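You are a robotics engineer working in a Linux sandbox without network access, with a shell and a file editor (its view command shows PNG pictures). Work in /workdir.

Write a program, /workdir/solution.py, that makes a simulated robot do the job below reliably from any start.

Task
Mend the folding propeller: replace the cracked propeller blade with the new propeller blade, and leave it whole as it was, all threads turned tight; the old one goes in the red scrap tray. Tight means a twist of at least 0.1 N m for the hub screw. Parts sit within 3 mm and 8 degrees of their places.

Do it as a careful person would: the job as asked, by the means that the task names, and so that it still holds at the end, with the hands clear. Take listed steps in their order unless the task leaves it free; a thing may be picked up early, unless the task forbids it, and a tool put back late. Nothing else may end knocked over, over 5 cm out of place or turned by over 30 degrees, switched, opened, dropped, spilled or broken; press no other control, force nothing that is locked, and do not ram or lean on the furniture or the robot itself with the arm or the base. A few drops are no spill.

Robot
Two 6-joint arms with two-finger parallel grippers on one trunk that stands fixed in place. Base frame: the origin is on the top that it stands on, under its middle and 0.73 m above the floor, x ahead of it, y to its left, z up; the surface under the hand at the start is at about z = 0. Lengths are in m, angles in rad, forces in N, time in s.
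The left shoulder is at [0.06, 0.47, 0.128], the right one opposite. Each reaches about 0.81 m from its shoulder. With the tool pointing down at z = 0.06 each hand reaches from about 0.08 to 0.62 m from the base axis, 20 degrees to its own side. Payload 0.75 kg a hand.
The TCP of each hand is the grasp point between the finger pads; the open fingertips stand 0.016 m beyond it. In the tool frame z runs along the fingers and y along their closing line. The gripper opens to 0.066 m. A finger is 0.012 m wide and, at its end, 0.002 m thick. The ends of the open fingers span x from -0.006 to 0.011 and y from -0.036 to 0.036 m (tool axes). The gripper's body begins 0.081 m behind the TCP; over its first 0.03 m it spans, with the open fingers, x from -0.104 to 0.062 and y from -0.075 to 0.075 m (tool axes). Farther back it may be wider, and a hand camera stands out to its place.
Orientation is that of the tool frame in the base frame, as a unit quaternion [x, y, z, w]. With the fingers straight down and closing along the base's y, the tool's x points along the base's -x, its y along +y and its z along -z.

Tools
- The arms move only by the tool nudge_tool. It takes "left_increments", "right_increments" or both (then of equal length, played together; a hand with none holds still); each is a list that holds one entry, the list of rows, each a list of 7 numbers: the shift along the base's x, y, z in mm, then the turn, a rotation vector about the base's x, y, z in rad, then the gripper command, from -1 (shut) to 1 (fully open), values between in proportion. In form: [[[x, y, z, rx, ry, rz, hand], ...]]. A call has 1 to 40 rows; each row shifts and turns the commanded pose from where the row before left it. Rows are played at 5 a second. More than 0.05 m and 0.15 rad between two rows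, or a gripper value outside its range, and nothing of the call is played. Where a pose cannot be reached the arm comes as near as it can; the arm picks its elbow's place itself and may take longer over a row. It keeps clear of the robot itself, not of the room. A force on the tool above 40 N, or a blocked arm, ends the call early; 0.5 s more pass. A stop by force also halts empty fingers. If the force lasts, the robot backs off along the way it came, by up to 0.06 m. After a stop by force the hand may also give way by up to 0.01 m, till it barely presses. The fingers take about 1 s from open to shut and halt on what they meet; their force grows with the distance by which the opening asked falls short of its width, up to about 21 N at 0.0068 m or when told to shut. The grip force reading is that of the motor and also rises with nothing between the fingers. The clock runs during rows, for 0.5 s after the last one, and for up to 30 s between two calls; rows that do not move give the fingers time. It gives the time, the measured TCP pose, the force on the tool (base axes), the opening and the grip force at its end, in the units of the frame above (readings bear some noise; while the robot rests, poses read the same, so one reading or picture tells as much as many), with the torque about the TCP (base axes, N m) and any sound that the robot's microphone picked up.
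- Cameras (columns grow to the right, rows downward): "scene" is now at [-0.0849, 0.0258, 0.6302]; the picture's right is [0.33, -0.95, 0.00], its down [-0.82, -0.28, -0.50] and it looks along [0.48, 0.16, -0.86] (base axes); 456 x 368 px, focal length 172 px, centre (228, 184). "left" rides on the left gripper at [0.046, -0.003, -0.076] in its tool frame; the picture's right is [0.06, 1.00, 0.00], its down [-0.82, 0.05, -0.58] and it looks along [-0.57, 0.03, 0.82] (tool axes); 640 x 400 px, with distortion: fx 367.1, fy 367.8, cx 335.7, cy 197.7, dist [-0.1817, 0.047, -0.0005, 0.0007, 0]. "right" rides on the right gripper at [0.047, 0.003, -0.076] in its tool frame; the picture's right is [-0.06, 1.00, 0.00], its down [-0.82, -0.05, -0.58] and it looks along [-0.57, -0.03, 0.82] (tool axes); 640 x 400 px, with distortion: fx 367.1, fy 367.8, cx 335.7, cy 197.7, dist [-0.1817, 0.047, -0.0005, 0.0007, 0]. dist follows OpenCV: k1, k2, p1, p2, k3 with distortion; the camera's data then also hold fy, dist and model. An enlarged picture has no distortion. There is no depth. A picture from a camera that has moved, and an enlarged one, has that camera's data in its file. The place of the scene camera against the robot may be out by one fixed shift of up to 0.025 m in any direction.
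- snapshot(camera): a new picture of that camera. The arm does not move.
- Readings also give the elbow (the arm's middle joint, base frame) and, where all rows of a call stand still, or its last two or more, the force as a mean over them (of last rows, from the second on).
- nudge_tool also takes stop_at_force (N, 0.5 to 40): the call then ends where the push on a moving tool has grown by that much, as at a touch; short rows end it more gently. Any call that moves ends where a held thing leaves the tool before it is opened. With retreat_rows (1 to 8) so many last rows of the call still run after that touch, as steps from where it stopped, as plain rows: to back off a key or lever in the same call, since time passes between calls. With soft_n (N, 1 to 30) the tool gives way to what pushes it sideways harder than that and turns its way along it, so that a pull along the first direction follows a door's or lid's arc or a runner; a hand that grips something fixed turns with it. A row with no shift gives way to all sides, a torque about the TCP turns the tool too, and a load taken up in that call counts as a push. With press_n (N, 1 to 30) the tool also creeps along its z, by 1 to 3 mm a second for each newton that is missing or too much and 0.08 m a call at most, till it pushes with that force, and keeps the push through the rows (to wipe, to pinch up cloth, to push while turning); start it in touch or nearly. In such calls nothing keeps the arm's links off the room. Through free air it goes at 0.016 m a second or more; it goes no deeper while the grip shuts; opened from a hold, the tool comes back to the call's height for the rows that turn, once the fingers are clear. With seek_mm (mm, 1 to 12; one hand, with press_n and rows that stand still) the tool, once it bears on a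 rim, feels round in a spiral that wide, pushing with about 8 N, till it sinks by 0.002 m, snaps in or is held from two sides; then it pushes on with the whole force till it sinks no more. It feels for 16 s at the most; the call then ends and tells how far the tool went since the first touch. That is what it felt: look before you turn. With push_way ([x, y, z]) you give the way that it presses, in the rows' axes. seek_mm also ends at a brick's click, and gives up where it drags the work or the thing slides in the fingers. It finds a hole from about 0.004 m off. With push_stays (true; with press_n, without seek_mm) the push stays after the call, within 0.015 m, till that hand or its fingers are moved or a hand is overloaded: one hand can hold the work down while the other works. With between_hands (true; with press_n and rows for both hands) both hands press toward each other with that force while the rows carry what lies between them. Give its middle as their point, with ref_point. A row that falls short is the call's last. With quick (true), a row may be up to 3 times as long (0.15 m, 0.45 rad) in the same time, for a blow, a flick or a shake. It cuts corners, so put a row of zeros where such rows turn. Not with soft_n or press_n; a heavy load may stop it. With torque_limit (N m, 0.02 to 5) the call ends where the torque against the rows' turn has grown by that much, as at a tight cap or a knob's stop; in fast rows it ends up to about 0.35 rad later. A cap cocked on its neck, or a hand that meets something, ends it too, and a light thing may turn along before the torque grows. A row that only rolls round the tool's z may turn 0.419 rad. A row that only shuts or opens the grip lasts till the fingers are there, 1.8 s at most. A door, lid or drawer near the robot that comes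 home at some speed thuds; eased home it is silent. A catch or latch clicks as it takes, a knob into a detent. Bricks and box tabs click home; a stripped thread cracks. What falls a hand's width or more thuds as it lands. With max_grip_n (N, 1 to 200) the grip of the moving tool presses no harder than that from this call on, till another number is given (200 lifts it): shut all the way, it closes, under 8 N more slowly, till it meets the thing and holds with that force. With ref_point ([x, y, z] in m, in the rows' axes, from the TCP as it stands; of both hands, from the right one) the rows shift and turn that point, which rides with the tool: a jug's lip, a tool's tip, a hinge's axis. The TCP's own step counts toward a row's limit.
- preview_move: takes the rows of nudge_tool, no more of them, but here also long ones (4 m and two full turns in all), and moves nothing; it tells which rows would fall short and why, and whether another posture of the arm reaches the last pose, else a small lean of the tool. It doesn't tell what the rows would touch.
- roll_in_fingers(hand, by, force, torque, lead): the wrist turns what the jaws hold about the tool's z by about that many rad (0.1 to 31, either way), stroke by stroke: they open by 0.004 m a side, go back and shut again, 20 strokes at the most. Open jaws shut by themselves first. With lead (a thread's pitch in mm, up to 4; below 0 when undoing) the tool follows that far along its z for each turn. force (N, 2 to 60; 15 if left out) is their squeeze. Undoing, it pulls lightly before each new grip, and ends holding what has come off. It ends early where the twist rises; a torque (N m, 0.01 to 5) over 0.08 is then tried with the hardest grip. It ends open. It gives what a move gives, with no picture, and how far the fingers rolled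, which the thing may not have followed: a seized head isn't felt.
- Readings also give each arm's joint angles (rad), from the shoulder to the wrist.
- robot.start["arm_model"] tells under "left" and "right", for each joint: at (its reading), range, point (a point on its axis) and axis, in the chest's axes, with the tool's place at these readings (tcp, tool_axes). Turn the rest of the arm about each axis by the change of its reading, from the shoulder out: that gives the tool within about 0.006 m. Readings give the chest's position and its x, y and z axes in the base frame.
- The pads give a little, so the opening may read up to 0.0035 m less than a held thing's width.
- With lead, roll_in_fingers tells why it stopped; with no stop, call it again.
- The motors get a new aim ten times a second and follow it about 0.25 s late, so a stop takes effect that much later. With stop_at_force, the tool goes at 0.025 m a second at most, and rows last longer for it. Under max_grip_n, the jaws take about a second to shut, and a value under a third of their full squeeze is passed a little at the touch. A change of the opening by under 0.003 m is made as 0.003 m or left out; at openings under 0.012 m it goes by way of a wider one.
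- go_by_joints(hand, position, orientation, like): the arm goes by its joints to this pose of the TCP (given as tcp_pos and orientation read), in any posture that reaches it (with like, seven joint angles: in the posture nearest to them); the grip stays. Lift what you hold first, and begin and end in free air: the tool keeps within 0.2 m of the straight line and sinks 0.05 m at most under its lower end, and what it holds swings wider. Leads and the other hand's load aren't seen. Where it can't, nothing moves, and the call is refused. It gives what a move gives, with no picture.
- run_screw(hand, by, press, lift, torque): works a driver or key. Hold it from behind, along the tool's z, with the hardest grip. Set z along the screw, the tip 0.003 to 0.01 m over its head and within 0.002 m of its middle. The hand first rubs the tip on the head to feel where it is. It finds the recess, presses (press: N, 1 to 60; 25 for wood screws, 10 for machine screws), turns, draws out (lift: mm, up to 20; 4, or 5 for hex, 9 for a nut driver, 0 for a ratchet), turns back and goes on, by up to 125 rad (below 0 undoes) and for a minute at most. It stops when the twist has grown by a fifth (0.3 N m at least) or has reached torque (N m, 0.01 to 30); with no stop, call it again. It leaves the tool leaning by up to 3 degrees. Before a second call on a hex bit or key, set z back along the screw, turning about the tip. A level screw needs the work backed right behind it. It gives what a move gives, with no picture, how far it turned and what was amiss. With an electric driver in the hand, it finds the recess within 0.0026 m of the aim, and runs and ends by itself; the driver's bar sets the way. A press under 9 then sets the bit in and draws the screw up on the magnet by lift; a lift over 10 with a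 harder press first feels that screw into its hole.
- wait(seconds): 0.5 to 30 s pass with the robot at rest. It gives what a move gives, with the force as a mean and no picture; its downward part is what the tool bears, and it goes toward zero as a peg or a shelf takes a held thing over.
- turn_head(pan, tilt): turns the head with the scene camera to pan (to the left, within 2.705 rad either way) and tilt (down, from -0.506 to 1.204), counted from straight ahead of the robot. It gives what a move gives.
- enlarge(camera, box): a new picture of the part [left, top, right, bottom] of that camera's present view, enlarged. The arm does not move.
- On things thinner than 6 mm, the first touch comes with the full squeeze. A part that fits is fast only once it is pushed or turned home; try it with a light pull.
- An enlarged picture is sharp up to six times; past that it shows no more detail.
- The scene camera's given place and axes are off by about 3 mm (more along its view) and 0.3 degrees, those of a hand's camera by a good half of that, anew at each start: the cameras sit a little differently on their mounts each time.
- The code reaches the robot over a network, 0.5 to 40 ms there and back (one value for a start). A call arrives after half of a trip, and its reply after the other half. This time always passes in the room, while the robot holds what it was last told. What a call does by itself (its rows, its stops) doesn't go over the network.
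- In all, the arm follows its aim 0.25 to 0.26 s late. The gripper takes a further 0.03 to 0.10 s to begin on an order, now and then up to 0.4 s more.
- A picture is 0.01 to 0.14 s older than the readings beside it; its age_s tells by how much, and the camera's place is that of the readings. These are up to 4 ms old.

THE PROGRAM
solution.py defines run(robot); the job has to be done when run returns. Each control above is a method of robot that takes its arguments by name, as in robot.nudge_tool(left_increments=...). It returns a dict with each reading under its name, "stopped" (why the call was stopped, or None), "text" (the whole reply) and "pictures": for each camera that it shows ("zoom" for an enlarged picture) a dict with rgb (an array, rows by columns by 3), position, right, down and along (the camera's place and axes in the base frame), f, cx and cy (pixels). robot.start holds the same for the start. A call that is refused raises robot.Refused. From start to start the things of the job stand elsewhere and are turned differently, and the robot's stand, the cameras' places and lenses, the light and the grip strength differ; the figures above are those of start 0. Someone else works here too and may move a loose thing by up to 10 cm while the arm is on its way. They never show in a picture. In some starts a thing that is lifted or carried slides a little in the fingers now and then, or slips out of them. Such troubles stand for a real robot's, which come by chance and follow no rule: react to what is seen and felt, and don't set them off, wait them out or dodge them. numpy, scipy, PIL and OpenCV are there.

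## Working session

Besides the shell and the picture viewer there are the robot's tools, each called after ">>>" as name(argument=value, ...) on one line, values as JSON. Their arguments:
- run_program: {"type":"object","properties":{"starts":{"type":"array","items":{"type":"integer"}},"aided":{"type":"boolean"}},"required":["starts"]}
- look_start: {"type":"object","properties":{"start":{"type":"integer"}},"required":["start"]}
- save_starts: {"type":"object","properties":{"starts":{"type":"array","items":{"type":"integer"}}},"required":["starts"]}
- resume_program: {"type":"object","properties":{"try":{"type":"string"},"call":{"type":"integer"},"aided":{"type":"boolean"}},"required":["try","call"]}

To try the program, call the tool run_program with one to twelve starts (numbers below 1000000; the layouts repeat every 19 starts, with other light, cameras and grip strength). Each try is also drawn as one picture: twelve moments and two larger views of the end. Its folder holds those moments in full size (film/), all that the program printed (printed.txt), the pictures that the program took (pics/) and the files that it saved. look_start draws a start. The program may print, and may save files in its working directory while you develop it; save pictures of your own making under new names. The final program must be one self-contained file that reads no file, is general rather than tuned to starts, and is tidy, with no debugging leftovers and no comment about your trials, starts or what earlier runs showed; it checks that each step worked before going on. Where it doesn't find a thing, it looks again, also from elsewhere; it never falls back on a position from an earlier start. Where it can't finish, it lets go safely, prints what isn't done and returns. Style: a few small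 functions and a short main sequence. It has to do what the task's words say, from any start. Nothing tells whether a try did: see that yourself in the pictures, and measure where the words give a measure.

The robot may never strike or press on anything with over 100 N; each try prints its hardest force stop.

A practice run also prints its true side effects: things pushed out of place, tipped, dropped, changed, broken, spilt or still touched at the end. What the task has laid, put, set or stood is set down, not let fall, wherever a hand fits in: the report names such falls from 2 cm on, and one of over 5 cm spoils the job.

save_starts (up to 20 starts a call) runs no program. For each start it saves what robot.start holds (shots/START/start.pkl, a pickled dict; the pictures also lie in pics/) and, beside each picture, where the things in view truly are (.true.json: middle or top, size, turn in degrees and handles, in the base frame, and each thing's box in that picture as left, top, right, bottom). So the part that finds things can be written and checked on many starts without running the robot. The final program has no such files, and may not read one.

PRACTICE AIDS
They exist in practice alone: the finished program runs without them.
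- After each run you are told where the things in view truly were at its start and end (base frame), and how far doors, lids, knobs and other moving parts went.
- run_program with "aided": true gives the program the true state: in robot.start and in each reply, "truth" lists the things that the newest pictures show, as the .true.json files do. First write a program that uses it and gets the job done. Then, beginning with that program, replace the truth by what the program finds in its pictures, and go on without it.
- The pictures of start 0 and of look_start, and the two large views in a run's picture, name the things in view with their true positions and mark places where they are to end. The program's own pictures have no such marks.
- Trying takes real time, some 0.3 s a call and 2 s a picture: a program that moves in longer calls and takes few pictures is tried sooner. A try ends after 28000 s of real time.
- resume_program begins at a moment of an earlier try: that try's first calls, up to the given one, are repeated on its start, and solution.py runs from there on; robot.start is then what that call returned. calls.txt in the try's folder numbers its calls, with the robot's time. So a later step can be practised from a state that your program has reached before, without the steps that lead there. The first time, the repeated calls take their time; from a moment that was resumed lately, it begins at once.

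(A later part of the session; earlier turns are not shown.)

```bash
cd /workdir; cat models.py; sed -n 1,420p job.py
```

```text
# ---------------------------------------------------------------- the things: convex hulls, each with its kind of edge

def aerofoil(profile):
    return np.vstack([grid([x], (-half, half), [z]) for x, half, z in profile])


def moved(T, outlines):
    return [(apply(T, hull), channel) for hull, channel in outlines]


def toned(outlines, channel):
    return [(hull, channel) for hull, _ in outlines]


BASE = [(grid((-30, 30), (-180, 180), (0, 6)), 'blue')] + [
    (lathe([(4.3, 8.4)], x, y), 'light') for x in (-19.5, 19.5) for y in (-110, 110)]
MOTOR = [(lathe([(32.5, 52), (32.5, 60.5), (31, 62)]), 'solid')]
RING = lathe([(11.4, 0), (12, .6), (12, 9.4), (11.4, 10)])
BARE_HUB = MOTOR + [(lathe([(3, 62), (3, 97), (1.9, 99)]), 'dark'), (RING + (0, 18, 62), 'dark')]
FORK = [(grid((13 * side, 17.5 * side), (-164, -152), (62, 70.5)), 'any') for side in (-1, 1)]
CAP = [(lathe([(26.7, 0), (26.7, 7.3), (14, 25), (11.4, 31.2), (6.5, 34.3), (2, 36)]), 'orange')]
PLATE = [(lathe([(27, 0), (27, 3.3), (26.3, 4)]), 'any'), (lathe([(7.5, 4), (7.5, 15.5)]), 'any')]
SCREW = [(lathe([(5.25, 0), (5.25, 2.7), (4.4, 4)]), 'any')]
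BLOCK = [(grid((-35, 35), (-15, 15), [7]), 'light')]
TRAY = [(grid((-115, 115), (-37.5, 37.5), (0, 22)), 'red')]
AEROFOIL = [(aerofoil([(33, 12.2, 3.5), (43, 15.2, 3.5), (58, 16.5, 3), (76, 16.3, 3), (104, 14.2, 2.5), (125, 12.2, 2),
                       (150, 8.6, 2), (162, 5.9, 1.5), (168, 1.5, 1.5)]), 'any')]
BLADE = [(RING, 'any'), (lathe([(5.2, 10)]), 'any'), *AEROFOIL]
RING_FACE = [(lathe([(12, 9.4), (11.4, 10)]), 'any'), BLADE[1]]
LOOSE_BLADE = toned(BLADE[::2], 'slate') + BLADE[1:2]

CAP_SEAT, PLATE_SEAT, BLADE_SEAT = flat(0, 0, 75), flat(0, 0, 72, np.pi / 2), flat(0, -18, 62, -np.pi / 2)
OTHER_SEAT = flat(0, 0, 0, np.pi) @ BLADE_SEAT
BLOCK_CORNERS = [flat(29.5 * a, 9.5 * b, 7, turn - a * b * np.pi / 4) for a, b, turn in product((-1, 1), (-1, 1), (0, np.pi))]
UPRIGHTS = [lathe([(32.5, 6), (32.5, 35), (32.5, 62), (3, 99)], n=12)] + [
    grid((-17, 0, 17), (152 * side, 164 * side), (6, 40, 72)) for side in (-1, 1)]
TRAY_RIM = np.vstack([grid(np.r_[-115:116:10], (-37.5, 37.5), [22]), grid((-115, 115), np.r_[-30:31:10], [22])])
BLADE_BOX = grid(np.r_[0:169:21], (-17, 17), (0, 10))

BLADE_MIDDLE = (78, 0, 5)
PLATE_RESTS = [pose(), flat(0, 0, 7)]
BLADE_RESTS = [pose(), flat(0, 0, 7), flat(0, 0, 62)] + [
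    pose((0, 0, z), (0, slope, 0)) for a in np.radians(np.r_[4:42:4]) for z, slope in ((2 + 12 * a, -a), (168 * np.sin(a), a))]

# Points of a thing and round it, with the colour that each group shows.
JIG_MARKS = [(grid((-24, -18), np.r_[-150:-59:15, 60:151:15], [6]), 'blue'), (lathe([(10, 88), (20, 88)], n=8), 'orange'),
             (grid([-42], np.r_[-170:171:20], [0]), 'mat')]
TRAY_MARKS = [(grid(np.r_[-108:109:18], (-28, 0, 28), [15]), 'red'), (grid((-130, 130), (-20, 0, 20), [15]), 'mat')]
BLOCK_MARKS = [(grid(np.r_[-30:31:10], (-9, 9), [7]), 'white'),
               (np.vstack([grid(np.r_[-30:31:15], (-24, 24), [4]), grid((-44, 44), (-10, 0, 10), [4])]), 'mat')]
CAP_MARKS = [(lathe([(r, z)], n=12), colour) for r, z, colour in ((10, 20, 'orange'), (20, 10, 'orange'), (42, 0, 'not_orange'))]
PLATE_MARKS = [(lathe([(r, 4)], n=12), 'grey') for r in (10, 22)] + [(arc, 'ground') for arc in np.split(lathe([(34, 2)], n=16), 4)]
BLADE_MARKS = [(lathe([(8.5, 10)], n=10), 'slate'),
               (np.vstack([grid(np.r_[18:131:14], [0], [4]), grid((60, 80, 100), (-10, 10), [4])]), 'slate')] + [
    (np.array([(-22, 6, 4), (22, 16, 4), (150, 18, 4), (178, 4, 4), *grid(np.r_[0:141:20], [24], [4])]) * (1, side, 1), 'not_slate')
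    for side in (-1, 1)]
SCRAP_MARKS = [(BLADE_MARKS[1][0] + (0, 0, 4), 'grey'), (grid(np.r_[0:161:20], (-26, 26), [8]), 'red')]
NEW_HINTS, OLD_HINTS = [[(BLADE_MARKS[1][0], 'mid_tone'), (grid((146, 152, 158), (-3, 3), [3]), tip)]
                        for tip in ('rather_warm', 'rather_pale')]


# ---------------------------------------------------------------- the bench

SAFE_Z = 155
PARKED = dict(left=down(300, 330, 220, -.5), right=down(300, -330, 220, .5))
TABLE_MIDDLE = np.array([250, -30, 0])
HAND_BODY = grid((-104, 62), (-75, 75), [-81])


class Grip:
    """The tool's pose on a thing, the thing's width there, and the lift that takes it off its peg."""

    def __init__(self, place, width, lift=25):
        self.pose, self.width, self.lift = place, width, lift


class Screw:
    """A hub screw: its x on the plate, the turns that it is out from its seat and the angle of its cross."""

    def __init__(self, x):
        self.x, self.out, self.angle, self.likeness = x, 0., None, 1.


def pinch(x, height, width, yaw=0, pitch=0, lift=25):
    """A grip by the place and the height of the fingertips."""
    return Grip(down(x, 0, height + 6 * abs(np.sin(pitch)), yaw, pitch) @ pose((0, 0, -16)), width, lift)


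LEANS = [*product((0, .25, -.25, .45, -.45), (0, .35, -.35)), *product((.6, -.6), (0, .35, -.35)),
         *product((.45, -.45, .6, -.6), (.55, -.55))]
BLADE_GRIPS = [pinch(0, 3, 24, flip + skew, pitch) for pitch, skew in LEANS for flip in (0, np.pi)]
EDGE_GRIPS = [pinch(104, -2.5, 28, flip, pitch) for pitch in (0, .25, .45, -.25, .6, -.45) for flip in (0, np.pi)]
PLATE_GRIPS = [pinch(1.5, 6, 15, 0, pitch, 40) for pitch in (0, -.2, -.35)]
CAP_GRIPS = [pinch(0, 17, 27.5, yaw, lift=45) for yaw in np.radians([15, -45, 75])]
RING_GRIP = BLADE_GRIPS[0]


class Bench:
    """The robot's parts and the things of the job."""

    def __init__(self, robot):
        self.robot, self.belief = robot, Belief()
        self.arms = self.left, self.right = [Arm(robot, self.belief, side) for side in ('left', 'right')]
        self.head = Head(robot, self.belief)
        self.jig = Body(self.belief, 'propeller jig', BASE + moved(CAP_SEAT, CAP), JIG_MARKS)
        self.tray = Body(self.belief, 'scrap tray', TRAY, TRAY_MARKS)
        self.block = Body(self.belief, 'screw block', BLOCK, BLOCK_MARKS)
        self.cap = Body(self.belief, 'spinner cap', CAP, CAP_MARKS, CAP_SEAT, CAP_GRIPS)
        self.plate = Body(self.belief, 'hub plate', PLATE, PLATE_MARKS, PLATE_SEAT, PLATE_GRIPS, PLATE_RESTS)
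        self.new = Body(self.belief, 'new blade', BLADE, BLADE_MARKS, BLADE_SEAT, BLADE_GRIPS, BLADE_RESTS, NEW_HINTS)
        self.old = Body(self.belief, 'cracked blade', BLADE, BLADE_MARKS, BLADE_SEAT, BLADE_GRIPS, BLADE_RESTS, OLD_HINTS)
        self.parts, self.screws = [self.cap, self.plate, self.old, self.new], [Screw(-18), Screw(18)]
        for thing in (self.jig, self.tray, self.new):
            thing.local = pose(TABLE_MIDDLE)

    def uprights(self):
        """What stands up from the jig's base, as convex hulls; nothing before the jig has been found."""
        seats = [OTHER_SEAT] + [BLADE_SEAT] * (self.jig in (self.old.parent, self.new.parent))
        hulls = UPRIGHTS + [apply(seat, BLADE_BOX) for seat in seats]
        return [apply(self.jig.pose, hull) for hull in hulls if self.jig.found]

    def obstacles(self):
        return np.vstack([*self.uprights(), apply(self.tray.pose, TRAY_RIM)])

    def holder(self, thing):
        return thing.parent if thing.parent in self.arms and thing.parent.gap > 4 else None


def overhead(T):
    return above(T, max(SAFE_Z - T[2, 3], 0))


def rise(arm):
    if arm.pose[2, 3] < SAFE_Z - 15:
        arm.go(overhead(arm.pose))
    if arm.lost:
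        arm.sync()


def travel(arm, T):
    """Takes the hand over everything on the bench to above a pose."""
    rise(arm)
    arm.swing(overhead(T))


def park(*arms):
    for arm in arms:
        if norm(minus(arm.pose, PARKED[arm.side])[:3]) > 40:
            travel(arm, PARKED[arm.side])


# ---------------------------------------------------------------- finding things

def calibrate_fingers(arm):
    """Finds where the camera sits relative to the fingertips, by each finger and then by both."""
    fingers = Body(arm.belief, 'fingers', [(finger(arm.gap, side, 50), 'dark') for side in (-1, 1)])
    fingers.put(pose(), np.zeros(6), arm)
    arm.eye.put(arm.eye.local, (2, 2, 3, .003, .003, .003), arm)
    view = arm.look(apply(arm.pose, (2, 0, 14)), 105, past_fingers=False)
    for outline in fingers.outlines:
        fit(view, fingers, [outline], .5)
    if not fit(view, fingers, least=.7):
        raise Mishap(f'the {arm.side} fingers do not show clearly')


def screw_rise(bench, screw):
    """How far a screw's head stands above the plate."""
    plate = bench.plate
    return np.clip(screw.out if plate.parent is bench.jig else 0 if plate.parent else 7 - plate.pose[2, 3], 0, 7)


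def outlines_of(bench, thing):
    """The edges by which a thing is known where it is now."""
    if thing is bench.plate:
        return PLATE + [moved(pose((screw.x, 0, 4 + screw_rise(bench, screw))), SCREW)[0] for screw in bench.screws]
    return LOOSE_BLADE if thing.outlines is BLADE and not thing.parent and thing.pose[2, 3] < 40 else thing.outlines


def colour_share(view, points, colour):
    """The share of these points, as far as they show, that have a colour."""
    u = view.project(points)
    u = u[view.shows(u)]
    return map_coordinates(view.colours[colour], [u[:, 1], u[:, 0]], order=1).mean() if len(u) > 2 else 1


def agreement(view, thing):
    """How well a picture shows a thing's colours: those of its two main marks, and those round it."""
    shares = [colour_share(view, apply(thing.pose, points), colour) for points, colour in thing.marks]
    print('  agree', thing.name, np.round(shares, 2))  #D
    return min(*shares[:2], np.mean(shares[2:] or 1))


def sight(bench, arm, thing, point=None, width=None, least=.25):
    """Measures a thing by a hand's camera; tells whether it is there, as far as the camera can see."""
    view = arm.look(point, width)
    if not width and sum(len(view.outline(hull)[1]) for hull, _ in placed(thing, thing.outlines)) < 30:
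        return True
    return fit(view, thing, outlines_of(bench, thing), least) and (bool(thing.parent) or agreement(view, thing) > .5)


def table_view(bench):
    return bench.head.look(TABLE_MIDDLE, 900).without(bench.uprights())


def overview(bench):
    park(*bench.arms)
    return table_view(bench)


def views_round(bench, point):
    """Pictures of the table near a point: by the head, then by each hand from several sides."""
    yield overview(bench)
    for arm in bench.arms[::-1]:
        for yaw in (1.6, .8, 0, -.8, -1.6):
            ways = [flat(*point[:2], 0, yaw) @ down(-45, 0, z) for z in (260, 220, 180)]
            ways = [T for T in ways if arm.plan(T) is not None]
            if ways and not any(arm is thing.parent for thing in bench.parts):
                arm.opening = FULL_OPEN
                travel(arm, ways[0])
                yield arm.look().frozen()
        park(arm)
    yield overview(bench)


def propped(view, part):
    """Whether a loose part may rest on something else than the bare mat."""
    return colour_share(view, apply(part.pose, np.vstack([p for p, _ in part.marks[2:]])), 'mat') < .92


def middle_of(thing):
    return apply(thing.pose, BLADE_MIDDLE if thing.outlines is BLADE else (0, 0, 0))


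def twins(bench, thing):
    """The other blades, which might be taken for this one."""
    others = [blade.pose for blade in (bench.old, bench.new) if blade.found and blade is not thing]
    return [apply(T, BLADE_BOX) for T in (*others, bench.jig.pose @ OTHER_SEAT) if thing.outlines is BLADE]


def headings(bench, thing):
    return [yaw_of(thing.pose)] if thing in (bench.cap, bench.plate) else np.arange(-np.pi, np.pi, .04)


def locate(bench, thing, view):
    """Searches one picture for a thing that lies in plain sight; tells whether it is there."""
    place, score = find([view.without(twins(bench, thing))], [*thing.marks, *thing.hints], thing.pose[:2, 3], 370,
                        headings(bench, thing))
    print('locate', thing.name, '%.2f' % score, pr(minus(place, np.eye(4)))); save(view, name='locate', pts=apply(place, np.vstack([p for p, _ in thing.marks])))  #D
    if score < (.85 if thing.grips else .6):
        return False
    thing.put(place, lying(10, .06))
    if thing.grips and propped(view, thing):
        print('propped')  #D
        thing.put(above(place, 5), (10, 10, 7, .06, .08, .06))
    close = bench.head.look(place[:3, 3], 400).without(bench.uprights() * (thing is not bench.jig))
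    fit(close, thing, PLATE if thing is bench.plate else outlines_of(bench, thing), .25)
    return True


def locate_hidden(bench, thing, views):
    """Searches pictures from several sides for a thing that may be half hidden or lean; tells whether it is there."""
    views = [view.without(twins(bench, thing) or bench.uprights()) for view in views]
    dump_views(bench, thing, views)  #D
    place, score = find(views, [*thing.marks, *thing.hints], middle_of(thing), 240, headings(bench, thing), thing.rests, 3)
    print('leaning', thing.name, len(views), '%.2f' % score, apply(place, BLADE_MIDDLE if thing.hints else (0, 0, 0)).round(), 'yaw %.0f slope %.0f' % (np.degrees(yaw_of(place)), np.degrees(np.arcsin(place[2, 0]))))  #D
    if score > .3:
        thing.put(place, (4, 4, 4, .1, .05, .05))
    return score > .3


def on_hub(bench, part):
    """Whether a part lies on the hub; a blade may lie beside its pin."""
    seat, is_blade = bench.jig.pose @ part.seat, part.outlines is BLADE
    travel(bench.right, seat @ part.grips[0].pose)
    view = bench.right.look() if is_blade else bench.right.look(seat[:3, 3], 110)
    was = part.pose
    for aside in (0, 10, -10, 19, -19) if is_blade else [0]:
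        part.put(part.seat @ flat(0, aside, 0, -aside / 140), (3, 3, 4, .08, .08, .06), bench.jig)
        if fit(view, part, least=.45):
            return True
    part.put(was, np.zeros(6))
    return False


def search(bench, thing):
    """Finds a thing on the hub or on the table, round where it last was."""
    if thing.parent and on_hub(bench, thing):
        return
    views = views_round(bench, middle_of(thing))
    first = next(views)
    if not (locate(bench, thing, first) or locate_hidden(bench, thing, [first, *views])):
        raise Failure(f'the {thing.name} was not found')


def head_likeness(view, centres):
    """How much each point is like the middle of a screw's top, whose face ends in two circular edges."""
    level = view.circles(centres, (2.7, 4.1, 3, 4.4), 64)
    across, middle = level[:, 2:] - level[:, :2], level[:, 2:] + level[:, :2]
    along = .45 * (np.roll(middle, 1, 2) - np.roll(middle, -1, 2))
    return (across ** 2 / (across ** 2 + along ** 2 + .04 ** 2)).mean((1, 2))


def orient_plate(bench):
    """Finds by its screws how the plate is turned."""
    plate, arm = bench.plate, bench.right
    travel(arm, down(*plate.pose[:2, 3], SAFE_Z, yaw_of(plate.pose)) @ pose((30, 0, 0)))
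    view = arm.look(apply(plate.pose, (0, 0, 8)), 80)
    fit(view, plate, least=.2)
    tops = lathe([(r, 7.7 + screw_rise(bench, bench.screws[0])) for r in np.arange(16.5, 19.6, .3)], n=360)
    likeness = head_likeness(view, apply(plate.pose, tops))
    likeness = maximum_filter1d(likeness.reshape(-1, 360).max(0), 7, mode='wrap').reshape(2, 180).min(0)
    turn = wrap(2 * np.radians(likeness.argmax())) / 2
    print('orient %.0f %.2f' % (np.degrees(turn), likeness.max()))  #D
    if likeness.max() < .35:
        raise Failure('the screws are no longer in the hub plate')
    if not can_take(bench, arm, (plate.pose @ flat(0, 0, 0, turn))[None], PLATE_GRIPS[0]):
        turn += np.pi
    plate.put(plate.local @ flat(0, 0, 0, turn), (1, 1, .5, .003, .003, .05), plate.parent)


def crack_contrast(bench, blade):
    """How much thin bright lines stand out on a blade."""
    view = bench.head.look(apply(blade, (90, 0, 0)), 200)
    ridges = cv2.morphologyEx(view.channels['light'], cv2.MORPH_TOPHAT, np.ones((9, 9)))
    u = view.project(apply(blade, grid(np.r_[60:125], np.r_[-8:9], [4])))
    return np.percentile(map_coordinates(ridges, [u[:, 1], u[:, 0]], order=1), 96)


def survey(bench, jig):
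    """Finds the jig, with the cracked blade on its -y side, and the loose things; measures the arms against the jig."""
    for arm in bench.arms:
        calibrate_fingers(arm)
    for thing in (jig, bench.tray, bench.new):
        search(bench, thing)
    cracks = [crack_contrast(bench, jig.pose @ flat(0, 0, 0, turn) @ BLADE_SEAT) for turn in (0, np.pi)]
    print('cracks', np.round(cracks, 2))  #D
    if cracks[1] > cracks[0]:
        jig.put(jig.pose @ flat(0, 0, 0, np.pi), lying(15, .02))
    hub = jig.pose[:2, 3]
    for arm, places in ((bench.left, [(230, 130), (300, 170)]), (bench.right, hub - [(90, 110), (45, 0), (30, 60)])):
        for place in places:
            travel(arm, down(*place, 165, np.arctan2(*(hub - place)[::-1])))
            fit(arm.look(), jig, least=.25)
        park(arm)
    bench.cap.put(CAP_SEAT, np.zeros(6), jig)
    bench.plate.put(PLATE_SEAT, (.1, .1, .1, 0, 0, .01), jig)
    bench.old.put(BLADE_SEAT, (.4, .4, .2, .003, .003, .015), jig)


# ---------------------------------------------------------------- choosing places and grips

def clearance(bench, cell=2):
    """A function that tells how far points of the table now are from anything that is not bare mat."""
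    xs, ys = np.arange(-100, 600, cell), np.arange(-520, 520, cell)
    bare = cv2.medianBlur((chart([overview(bench)], xs, ys, 0)('mat') > .55).astype(np.uint8), 3)
    room = cv2.distanceTransform(np.pad(bare, 1), cv2.DIST_L2, 5)[1:-1, 1:-1] * cell
    return lambda p: map_coordinates(room, [(p[..., 0] - xs[0]) / cell, (p[..., 1] - ys[0]) / cell], order=1)


def hand_hits(T, points):
    x, y, z = apply(inv(T), points).T
    body = (z < -75) & (x > -110) & (x < 70) & (np.abs(y) < 82)
    camera = (z < -55) & (x > 15) & (x < 75) & (np.abs(y) < 30)
    fingers = (z < 16) & (np.abs(x - 3) < 17 - .3 * z) & (np.abs(y) < 32 - .4 * z)
    return np.any(body | camera | fingers)


def workable(bench, arm, places, grip, margin=1.):
    """Those places of a thing at which the arm can come down with this grip."""
    obstacles = bench.obstacles()
    for place in places[arm.may_reach(places @ grip.pose)]:
        T = place @ grip.pose
        clear = place[2, 3] > 50 or not hand_hits(T, obstacles)
        if clear and arm.plan(T, margin=margin) is not None and arm.plan(overhead(T), T, margin=.5) is not None:
            yield place


def can_take(bench, arm, places, grip, margin=1.):
    return next(workable(bench, arm, places, grip, margin), None) is not None


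def parking_spots(bench, part):
    """Bare places for a round part, the best first: in easy reach of the right arm, out of the way of the blades."""
    room, spots = clearance(bench), grid(np.arange(100, 560, 10), np.arange(-480, -130, 10), [0])
    reach = norm(spots[:, :2] - bench.right.pivots[0, :2], axis=1)
    merit = (np.minimum(room(spots), 60) - .04 * np.abs(reach - 380)) * (reach > 280)
    for other, distance in ((bench.jig, 150), (bench.cap, 100)):
        merit[norm(spots - other.pose[:3, 3] * [1, 1, 0], axis=1) < distance] = 0
    yaw = yaw_of(bench.jig.pose @ part.seat)
    return np.reshape([flat(*spots[i], yaw) for i in np.argsort(-merit) if merit[i] > 30], (-1, 4, 4))


def block_corners(bench):
    """Places for the plate on the screw block, with the hand clear of what stands behind it.

    There the screws hang beside the block; on the mat they stand on their tips and may topple.
    """
    block, arm, lookout = bench.block, bench.right, down(*apply(bench.jig.pose, (60, -90, SAFE_Z)))
    views = [overview(bench)]
    if not bench.holder(bench.plate) and arm.plan(lookout) is not None:
        arm.opening = FULL_OPEN
        travel(arm, lookout)
        views.append(arm.look().without(bench.uprights()))
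    place, score = find(views, block.marks, bench.jig.pose[:2, 3], 220)
    print('locate block %.2f' % score, pr(minus(place, np.eye(4))))  #D
    block.put(place, lying(6, .06))
    views = [*views[1:], bench.head.look(place[:3, 3], 300).without(bench.uprights())]
    if score < .7 or not any([fit(view, block, least=.3) for view in views]):
        return np.zeros((0, 4, 4))
    room, lines = clearance(bench), [grid(np.r_[0:600:4], [block.pose[1, 3] + y], [0]) for y in (-80, 0, 80)]
    mat_end = min(line[room(line) > 0, 0].max(initial=0) for line in lines)
    depth = lambda corner: apply(corner @ PLATE_GRIPS[0].pose, HAND_BODY)[:, 0].max()
    corners = sorted((block.pose @ corner for corner in BLOCK_CORNERS), key=depth)
    print('mat end', mat_end, [int(depth(corner)) for corner in corners])  #D
    return np.reshape([corner for corner in corners
                       if depth(corner) < mat_end + 55 and norm((corner - bench.cap.pose)[:2, 3]) > 62], (-1, 4, 4))


def relay_spots(bench, elbow_room=16):
    """Bare places for a blade, the best first; the elbow room is what its aerofoil needs to each side."""
    room, turns = clearance(bench), np.array([flat(0, 0, 0, yaw) for yaw in np.radians(np.arange(-180, 180, 15))])
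    spots = np.concatenate([pose(place) @ turns for place in grid(np.r_[140:420:8], np.r_[-240:140:16], [0])])
    axis = np.stack([spots[:, :3, 3] + x * spots[:, :3, 0] for x in range(0, 169, 21)])
    margin = (room(axis) - np.c_[[22, 14, 16, 16, elbow_room, elbow_room, 14, 10, 4]]).min(0)
    merit = np.minimum(margin, 25) - .15 * norm(axis[0] - (235, 0, 0), axis=1)
    return spots[[i for i in np.argsort(-merit) if margin[i] > 8]]


def tray_spots(bench):
    return np.array([bench.tray.pose @ flat(0, 0, 4, turn) @ pose((-78, 0, 0)) for turn in (0, np.pi)])


def blade_grips(blade):
    """The grips that suit a blade where it is; up by the hub the hand has to stay nearly upright."""
    lean = .3 if blade.pose[2, 3] > 50 else .7
    return [RING_GRIP] if blade.parent else [grip for grip in blade.grips if -(blade.pose @ grip.pose)[2, 2] > np.cos(lean)]


def ways_to_take(bench, thing, margin):
    """The arms and grips by which a thing can be had."""
    if bench.holder(thing):
        return [(thing.parent, thing.grip)]
    grips, arms = (blade_grips(thing), bench.arms) if thing.outlines is BLADE else (thing.grips, [bench.right])
    return ((arm, grip) for grip in grips for arm in arms if can_take(bench, arm, thing.pose[None], grip, margin))


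# ---------------------------------------------------------------- taking, putting down, fitting

def check_hold(bench, thing):
    if not bench.holder(thing):
        raise Mishap(f'the {thing.name} has left the fingers')


def approach(bench, arm, thing, grip):
    """Goes down to a thing while watching it, until the open fingers stand round it."""
    hand = lambda height=0: above(thing.pose @ grip.pose, height)
    park(*(other for other in bench.arms if other is not arm))
    arm.opening = FULL_OPEN
    travel(arm, hand())
    for height, width in ((None, None), (55, None), (22, 95)):
        if height:
            arm.opening = grip.width + (12 if width else 30)
            arm.go(hand(height))
        if not thing.parent:
            bench.belief.fade(thing.slot, 1, np.multiply(lying(3, .03), [1, 1, 0, 0, 0, 1]))
        if not sight(bench, arm, thing, apply(hand(), (0, 0, 12)) if width else None, width):
            raise Mishap(f'the {thing.name} is not where it was')
    arm.go(hand(6), 8)
    arm.trim(hand(5), 1.5, tries=2)
    arm.press(hand())


def take(bench, arm, thing, grip):
    """Grips a thing and lifts it."""
    if bench.holder(thing):
        return
    approach(bench, arm, thing, grip)
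    hand = lambda: thing.pose @ grip.pose
    if abs(arm.pose[2, 3] - hand()[2, 3]) > 1.2:
```

```bash
cd /workdir; sed -n '421,$p' job.py
```

```text
        arm.trim(hand(), 1, tries=1)
    show(arm, 'at', hand())  #D
    if not -4 < arm.jaws(0) - grip.width < 1.2:
        show(arm, 'missed', hand())  #D
        arm.jaws(grip.width + 12)
        raise Mishap(f'the fingers missed the {thing.name}')
    show(arm, 'shut', hand())  #D
    home, local = (thing.local, lying(1, .02), thing.parent), inv(arm.pose) @ thing.pose
    local[1, 3] -= apply(local @ grip.pose, (0, 0, 0))[1]
    thing.put(local, (1, .4, 1, .01, .02, .03), arm)
    thing.grip, top = grip, above(arm.pose, grip.lift)
    arm.go(top, 4)
    show(arm, 'up', top)  #D
    check_hold(bench, thing)
    if arm.pose[2, 3] < top[2, 3] - grip.lift / 2:
        arm.press(arm.pose)
        arm.jaws(grip.width + 12)
        thing.put(*home)
        raise Mishap(f'the {thing.name} does not come free')
    rise(arm)
    check_hold(bench, thing)


def watch_tip(blade):
    """Measures a held blade by its tip; gives the rest of that picture if the tip shows."""
    view = blade.parent.look(apply(blade.pose, (135, 0, 0)), 110)
    return fit(view, blade, AEROFOIL, .35) and view.without([apply(blade.pose, AEROFOIL[0][0])])


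def examine(bench, thing):
    """Measures how a thing sits in the fingers: it may have slid, and a blade may droop."""
    check_hold(bench, thing)
    arm, tip_in_view = thing.parent, thing.grip is RING_GRIP
    thing.put(thing.local, (2, .4, 2, .008, .1 if tip_in_view else .04, .04), arm)
    if thing.outlines is BLADE and not (tip_in_view and watch_tip(thing)):
        sight(bench, arm, thing)
    sight(bench, arm, thing, apply(arm.pose, (0, 0, 12)), 95)
    print('in hand', thing.name, pr(minus(inv(thing.local), thing.grip.pose)), 'gap %.1f' % arm.gap, st(thing.name[-5:]))  #D


def watch_support(bench, thing, support):
    """Measures what a held thing is to be laid on; tells whether it shows."""
    support.put(support.pose, lying(4, .03))
    held = apply(thing.pose, np.vstack([hull for hull, _ in thing.outlines]))
    return fit(thing.parent.look().without([held, *bench.uprights()]), support, least=.2)


def set_down(bench, thing, place, support=None):
    """Carries a held thing to a place on the mat or on a support and lets go of it there."""
    arm, base = thing.parent, lambda: support.pose if support else pose()
    local, doubt = inv(base()) @ place, 0
    hand = lambda height: above(base() @ local, height) @ inv(thing.local)
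    travel(arm, hand(0))
    if support is bench.tray and agreement(table_view(bench), support) < .7:
        raise Mishap(f'the {support.name} is not where it was')
    if support:
        watch_support(bench, thing, support)
    arm.go(hand(30))
    examine(bench, thing)
    if support is bench.block and not watch_support(bench, thing, support):
        doubt = np.array([0, 0, 4, .05, .05, 0])
    arm.go(hand(12), 8)
    arm.trim(hand(9), 2.5, tries=2)
    arm.press(hand(-1.5), 3)
    show(arm, 'set', hand(0))  #D
    check_hold(bench, thing)
    if thing.pose[2, 3] > place[2, 3] + 8:
        raise Mishap(f'the place for the {thing.name} is not free')
    arm.jaws(thing.grip.width + 9)
    thing.put(flat(*thing.pose[:2, 3], place[2, 3], yaw_of(thing.pose)), np.add(lying(3, .04), doubt))
    arm.go(above(arm.pose, 25), 6)
    rise(arm)
    if support is bench.block: print('ON BLOCK', on_block(), st('hub plate'), st('hub screw'))  #D


def carry(bench, thing, places, support=None):
    """Takes a thing to the first of these places that an arm can; tells whether there is one."""
    for margin in (2, 1):
        for arm, grip in ways_to_take(bench, thing, margin):
            for place in workable(bench, arm, places, grip, margin):
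                print('carry', thing.name, arm.side, pr(minus(grip.pose, down(0, 0, 0))), 'to', pr(minus(place, np.eye(4))))  #D
                take(bench, arm, thing, grip)
                set_down(bench, thing, place, support)
                return True
    return False


def put_aside(bench, part):
    if part is bench.plate and carry(bench, part, block_corners(bench), bench.block):
        return
    if not carry(bench, part, relay_spots(bench) if part.outlines is BLADE else parking_spots(bench, part)):
        raise Failure(f'there is no room in reach for the {part.name}')


def hand_over(bench, blade, takers):
    """Lays a blade where one of these arms can have it with its grip; tells whether there is such a place."""
    spots = relay_spots(bench)
    for margin in (2, 1):
        for (taker, next_grip), (arm, grip) in product(takers, ways_to_take(bench, blade, margin)):
            for spot in workable(bench, arm, spots[taker.may_reach(spots @ next_grip.pose)], grip, margin):
                if can_take(bench, taker, spot[None], next_grip, margin):
                    print('hand over', blade.name, arm.side, BLADE_GRIPS.index(grip), 'to', pr(minus(spot, np.eye(4))), taker.side, BLADE_GRIPS.index(next_grip))  #D
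                    take(bench, arm, blade, grip)
                    set_down(bench, blade, spot)
                    return True
    return False


def tipping(spot, grip, side):
    """The hand's way down to where a blade stands on its edge, and sideways to tip it over."""
    T = spot @ pose(turn=(-.35 * side, 0, 0)) @ grip.pose
    return [overhead(T)] + [pose(side * sweep * spot[:3, 1] + (0, 0, height)) @ T
                            for sweep, height in ((0, 30), (0, 13), (6.5, 23), (38, 23))]


def shift_on_edge(bench, blade, side=1):
    """Moves a blade by its aerofoil, which stands up on its edge in the squeeze; tells whether an arm can.

    Tipped toward its y side the blade lies as before, tipped the other way it is turned over.
    """
    spots, obstacles = relay_spots(bench, 40), bench.obstacles()
    for grip, arm in product(EDGE_GRIPS, bench.arms):
        near = arm.may_reach(spots @ grip.pose) & can_take(bench, arm, blade.pose[None], grip)
        for path in (tipping(spot, grip, side) for spot in spots[near]):
            if arm.plan(*path, margin=2) is not None and not any(hand_hits(T, obstacles) for T in path):
                print('on edge', blade.name, arm.side, EDGE_GRIPS.index(grip), 'to', pr(minus(path[2] @ inv(grip.pose), np.eye(4))), side)  #D
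                approach(bench, arm, blade, grip)
                arm.jaws(0)
                arm.press(above(blade.pose @ grip.pose, 12))
                arm.jaws(0)
                show(arm, 'edge', blade.pose @ grip.pose); print(st('blade', True, arm.side))  #D
                arm.go(above(arm.pose, 20), 4)
                travel(arm, path[0])
                arm.go(path[1])
                arm.press(path[2], 4)
                show(arm, 'edge down', path[2]); print(st('blade', True, arm.side))  #D
                arm.jaws(arm.gap + 13)
                for T in path[3:]:
                    arm.go(T, 3)
                search(bench, blade)
                return True
    return False


def ring_rolls(bench, blade):
    """Measures from several sides how far the ring of a blade on the mat is rolled."""
    for angle, arm in product((1.57, -1.57, 1, -1, 2.15, -2.15), bench.arms):
        lookout = flat(*blade.pose[:2, 3], 0, yaw_of(blade.pose) + angle) @ down(-170, 0, SAFE_Z)
        if arm.plan(lookout) is not None:
            park(*(other for other in bench.arms if other is not arm))
            travel(arm, lookout)
            blade.put(flat(*blade.pose[:2, 3], 0, yaw_of(blade.pose)), lying(4, .03))
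            if fit(arm.look(apply(blade.pose, (50, 0, 0)), 230).without(bench.uprights()), blade, LOOSE_BLADE, .25):
                level = blade.pose
                blade.put(level @ pose(turn=(-.04, 0, 0)), (1, 1, 1.5, .3, .02, 0))
                view = arm.look(apply(level, (0, 0, 8)), 70).without(bench.uprights())
                seen, roll = fit(view, blade, RING_FACE, .6), blade.pose[2, 1]
                blade.put(level, lying(2, .02))
                dump_side(view, blade, angle, roll, seen)  #D
                if seen:
                    yield roll


def face_up(bench, blade):
    """Lays a fallen blade on the bare mat with its right side up; upside down it rests rolled by 5 degrees."""
    if blade.parent or abs(blade.pose[2, 3]) > 2 or propped(overview(bench), blade):
        put_aside(bench, blade)
    for _ in range(8):
        rolls = list(islice(ring_rolls(bench, blade), 3))
        print('rolls', np.degrees(rolls).round(1), st('propeller blade', True, 'scene')[1:])  #D
        if rolls and np.median(rolls) > -.042:
            blade.fallen = False
            return
        if not (rolls and shift_on_edge(bench, blade, -1)):
            put_aside(bench, blade)
    raise Failure(f'the {blade.name} does not turn over')


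def bring_to(bench, blade, takers):
    """Passes a blade over the table until one of these arms can have it with its grip."""
    any_grip = [(arm, grip) for grip in BLADE_GRIPS for arm in dict(takers)]
    for _ in range(7):
        if any(way in takers for way in ways_to_take(bench, blade, 1)):
            return
        if not (hand_over(bench, blade, takers) or hand_over(bench, blade, any_grip) or shift_on_edge(bench, blade)):
            break
    raise Failure(f'the {blade.name} cannot be brought into reach')


def watch_hub(bench, part):
    """Measures a held part and the hub under it in one picture; tells whether both show."""
    arm, jig = bench.right, bench.jig
    depth, width, hub = (55, 110, toned(MOTOR, 'not_blue')) if part is bench.cap else (70, 95, BARE_HUB)
    view = arm.look(apply(jig.pose, (0, 0, depth)), width)
    shows = fit(view, part, BLADE[:2] if part is bench.new else outlines_of(bench, part), .25)
    view = view.without(hull for hull, _ in placed(part, part.outlines))
    if fit(view, jig, hub, .3):
        return shows
    bench.belief.fade(arm.slot[6:], 1, 2 * FLEX_SIGMA)
    return fit(view, jig, hub, .2) and shows


def line_up(bench, part, hand):
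    """Brings a held part to a pose just over its peg, and a blade's tip over its fork; tells whether all is in sight."""
    examine(bench, part)
    watch_hub(bench, part)
    bench.right.go(hand(), 5)
    check_hold(bench, part)
    part.put(part.local, (.3, .1, .3, .003, .015, .005), bench.right)
    under_tip = part is bench.new and watch_tip(part)
    if under_tip:
        fit(under_tip, bench.jig, FORK, .3)
    return watch_hub(bench, part)


def mount(bench, part, entry, catch, push, aim=(0, 0), attempts=9):
    """Lowers a held part over its peg and pushes it home.

    It meets the peg at the entry's height above its seat, and is on it once it has sunk to the catch's.
    The cap slides in the fingers under the push, so its snap tells that it is home.
    """
    arm, seat = bench.right, lambda: flat(*aim) @ bench.jig.pose @ part.seat
    hand, height = lambda up: above(seat(), up) @ inv(part.local), lambda: (part.pose - seat())[2, 3]
    tell = lambda tag: print(tag, pr(minus(part.pose, seat())), arm.reply['right_wrist_force'], st(part.name[-5:], True)[-2:])  #D
    travel(arm, hand(entry + 20))
    arm.go(hand(entry + 20))
    arm.heard = ''
    for attempt in range(attempts):
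        if not line_up(bench, part, lambda: hand(entry + 5)):
            continue
        aside = .35 * np.sqrt(attempt) * np.array([-np.sin(2.4 * attempt - 2.4), -np.cos(2.4 * attempt - 2.4)])
        arm.trim(flat(*aside) @ hand(entry + 3), .9, part.local[:3, 3])
        arm.press(above(arm.pose, entry - 7 - height()))
        arm.wiggle()
        tell('in')  #D
        if height() < catch:
            arm.press(above(arm.pose, -push - height()), 3)
            tell('seated')  #D
            if 'snap' in arm.heard if part is bench.cap else height() < 3 and norm((part.pose - seat())[:2, 3]) < 4:
                break
        arm.go(above(arm.pose, entry + 5 - height()), 5)
    else:
        put_aside(bench, part)
        raise Mishap(f'the {part.name} does not go onto the hub in this grip')
    arm.press(arm.pose)
    arm.jaws(part.grip.width + 10)
    part.put(part.seat, (.4, .4, .3, .003, .003, .03), bench.jig)
    arm.go(above(arm.pose, 30), 5)
    if not sight(bench, arm, part, apply(part.pose, (0, 0, 8)), 100):
        raise Mishap(f'the {part.name} does not sit on the hub')
    tell('left')  #D


# ---------------------------------------------------------------- the screws

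SWEEP, SCREW_GAP = .55, 18
THREAD, PAST_SEAT = 6., .06  # in turns, of 1 mm each


def screw_grip(bench, screw, height, roll=0):
    """The tool's pose round a screw's head, with the fingertips so high above the plate."""
    return bench.plate.pose @ down(screw.x, 0, 19.2 + height, np.pi * (screw.x > 0)) @ pose((1.5, 0, 0), (0, 0, roll))


def stroke_ends(bench, screw, way):
    """The tool's roll at the start and the end of a stroke: the boss and the wrist's range limit it."""
    arm = bench.right
    room = arm.limits[5] + [.06, -.06] - arm.plan(screw_grip(bench, screw, 0), margin=-1)[5]
    return np.clip([-SWEEP, SWEEP], *room)[::way]


def watch_screw(bench, screw):
    """Measures the angle of a screw's cross; gives roughly how far its head stands above the plate."""
    plate = bench.plate
    view = bench.right.look(apply(plate.pose, (.7 * screw.x, 0, 8)), 60)
    LOUD[0] = 0  #D
    fit(view, plate, least=.2)
    LOUD[0] = 1  #D
    centres = grid([screw.x], np.arange(-1.5, 1.6, .1), np.arange(6, 16.5, .15))
    likeness = head_likeness(view, apply(plate.pose, centres))
    best = centres[likeness.argmax()]
    notches, face = view.circles(apply(plate.pose, best), (3.1, 3.7), 120)[0]
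    wave = np.tanh(np.abs(notches - face) / .25) @ np.exp(4j * np.arange(120) * np.pi / 60)
    screw.angle, screw.likeness = np.angle(wave) / 4, .6 * screw.likeness + .4 * likeness.max()
    dump(bench, view, screw.x, best, wave); TRUE[0] += ' L%.2f' % likeness.max()  #D
    return best[2] - 8


def reach_screw(bench, screw, way):
    """Brings the open fingers down round a screw's head."""
    arm = bench.right
    hand = lambda extra, roll=0: screw_grip(bench, screw, max(screw.out - 2, .5) + extra, roll)
    arm.jaws(SCREW_GAP)
    travel(arm, hand(0))
    fit(arm.look(), bench.jig, BASE + moved(PLATE_SEAT, PLATE), .25)
    for extra in (24, 11):
        arm.go(hand(extra))
        sight(bench, arm, bench.plate, apply(bench.plate.pose, (0, 0, 10)), 75)
    arm.go(hand(1), 4)
    arm.trim(hand(1))
    arm.go(hand(1, stroke_ends(bench, screw, way)[0]))
    watch_screw(bench, screw)


def stroke(bench, screw, way, press=0):
    """Rolls a screw's head once between the fingers, clockwise if the way is 1; tells whether it followed.

    With a press, in mm, the fingertips bear on the plate, which takes the load off the head while it turns.
    """
    arm, before, (first, last) = bench.right, screw.angle, stroke_ends(bench, screw, way)
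    start = screw_grip(bench, screw, -press or max(screw.out - 2, .7), first)
    if norm(minus(start, arm.pose) * [1, 1, .7, 20, 20, 20]) > 1:
        arm.play(arm.line(start, 25), free=not press)
    was = minus(arm.pose, start)  #D
    sweep = last - first
    if arm.roll((0, 0), (sweep, 0), (0, 0), (0, SCREW_GAP), (-sweep, SCREW_GAP), (0, SCREW_GAP), rate=.4):
        reach_screw(bench, screw, way)
    height, likely = watch_screw(bench, screw), .55 * abs(sweep)
    turned = likely + wrap(4 * (way * (before - screw.angle) - likely)) / 4
    screw.out -= way * turned / (2 * np.pi)
    screw.out += np.clip(np.clip(screw.out, height - 2.2, height + 2.2) - screw.out, -.2, .2)
    print('  s', screw.x, way, 'out %.2f h %.1f sh %.2f' % (screw.out, height, turned / abs(sweep)), 'P%g' % press, was[:3].round(1), minus(arm.pose, start)[:3].round(1), TRUE[0], 'F%.0f' % arm.reply['right_wrist_force'][2])  #D
    return turned > .3 * abs(sweep)


def undo(bench, screw):
    """Runs a screw out of its thread; it stays standing in the plate."""
    screw.out, stalls = min(screw.out, THREAD - .7), 0
    reach_screw(bench, screw, -1)
    for _ in range(100):
        stiff = screw.out < .15 or stalls > 0 and screw.out < 2
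        stalls = 0 if stroke(bench, screw, -1, stiff * min(2 + 3 * stalls, 11)) else stalls + 1
        if screw.out > THREAD + .35:
            return
    raise Failure('a hub screw does not come out')


def tighten(bench, screw):
    """Runs a screw down and on past its seat, until the fingers slip round it however hard they bear on the plate."""
    stalls = 0
    reach_screw(bench, screw, 1)
    for _ in range(100):
        followed = stroke(bench, screw, 1, (screw.out < .45 or stalls > 0) * min(2 + 3 * stalls, 8))
        stalls = 0 if followed or screw.out > 2.5 else stalls + 1
        if screw.likeness < .42:
            raise Failure('a hub screw is not in its hole')
        if stalls >= (3 if screw.out < -PAST_SEAT else 7):
            return
    raise Failure('a hub screw does not go in')


# ---------------------------------------------------------------- the steps

def remove_cap(bench, cap):
    if cap.parent:
        put_aside(bench, cap)


def remove_plate(bench, plate):
    if plate.parent is bench.jig:
        for screw in bench.screws:
            undo(bench, screw)
    if plate.parent:
        put_aside(bench, plate)


def in_tray(bench):
    place, score = find([bench.head.look(bench.tray.pose[:3, 3], 320)], SCRAP_MARKS, bench.tray.pose[:3, 3], 110)
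    print('in tray %.2f' % score, pr(minus(place, np.eye(4))))  #D
    return score > .64 and norm(apply(inv(bench.tray.pose) @ place, (78, 0, 0))) < 35


def scrap(bench, blade):
    search(bench, bench.tray)
    if not in_tray(bench):
        bring_to(bench, blade, [(arm, grip) for grip, arm in product(BLADE_GRIPS, bench.arms)
                                if can_take(bench, arm, tray_spots(bench), grip)])
        carry(bench, blade, tray_spots(bench), bench.tray)
    park(*bench.arms)
    if not in_tray(bench):
        raise Mishap(f'the {blade.name} is not in the tray')


def fit_blade(bench, blade):
    if blade.fallen:
        face_up(bench, blade)
    bring_to(bench, blade, [(bench.right, RING_GRIP)])
    take(bench, bench.right, blade, RING_GRIP)
    mount(bench, blade, entry=9.7, catch=5.2, push=2, aim=(0, -.7))


def fetch(bench, part):
    """Takes the plate or the cap with a grip that also serves at the hub."""
    for arm, grip in ways_to_take(bench, part, 1):
        if can_take(bench, arm, (bench.jig.pose @ part.seat)[None], grip):
            return take(bench, arm, part, grip)
    raise Failure(f'the {part.name} is out of reach')


def fit_plate(bench, plate):
    fetch(bench, plate)
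    for screw in bench.screws:
        screw.out = THREAD
    mount(bench, plate, entry=27, catch=22.5, push=2)


def tighten_screws(bench, _):
    for screw in bench.screws:
        tighten(bench, screw)


def fit_cap(bench, cap):
    fetch(bench, cap)
    mount(bench, cap, entry=10, catch=8.5, push=14, attempts=2)


def recover(bench, thing):
    """Takes the hands out of the way and finds the thing again, unless it is still held."""
    for arm in bench.arms:
        arm.take(bench.robot.wait(seconds=1))
    if thing.parent in bench.arms and not bench.holder(thing):
        thing.put(inv(bench.jig.pose) @ thing.pose, np.zeros(6), bench.jig)
    park(*bench.arms)
    if not bench.holder(thing) and not (thing is bench.old and in_tray(bench)):
        bench.right.opening, thing.fallen = FULL_OPEN, True
        search(bench, thing)
        if thing is bench.plate and all(screw.out > THREAD - .1 for screw in bench.screws):
            orient_plate(bench)


def persist(bench, step, thing, tries=6):
    for attempt in range(tries):
        try:
            if attempt:
                recover(bench, thing)
            return step(bench, thing)
        except Mishap as mishap:
            print(f'Trying again: {mishap}')
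            report(bench)  #D
    raise Failure('it went wrong too often')


def let_go(bench):
    """Puts down whatever is still held and takes the hands clear."""
    try:
        for thing in bench.parts:
            if bench.holder(thing):
                put_aside(bench, thing)
        park(*bench.arms)
    except (Failure, bench.robot.Refused) as failure:
        print(f'The hands could not be cleared: {failure}')


STEPS = [('find the parts', survey, 'jig'),
         ('take the spinner cap off', remove_cap, 'cap'),
         ('undo the screws and take the hub plate off', remove_plate, 'plate'),
         ('put the cracked blade in the scrap tray', scrap, 'old'),
         ('set the new blade on its pin', fit_blade, 'new'),
         ('put the hub plate back', fit_plate, 'plate'),
         ('turn the screws tight', tighten_screws, 'plate'),
         ('push the spinner cap on', fit_cap, 'cap')]


def run(robot):
    robot = Spy(robot)  #D
    bench, todo = Bench(robot), list(STEPS)
    try:
        while todo:
            _, step, part = todo[0]
            stage(bench, step.__name__)  #D
            persist(bench, step, getattr(bench, part))
            todo.pop(0)
    except (Failure, robot.Refused) as failure:
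        print(f'Stopped, as {failure}. Not done: ' + '; '.join(name for name, _, _ in todo))
    let_go(bench)
    stage(bench, 'end')  #D
```

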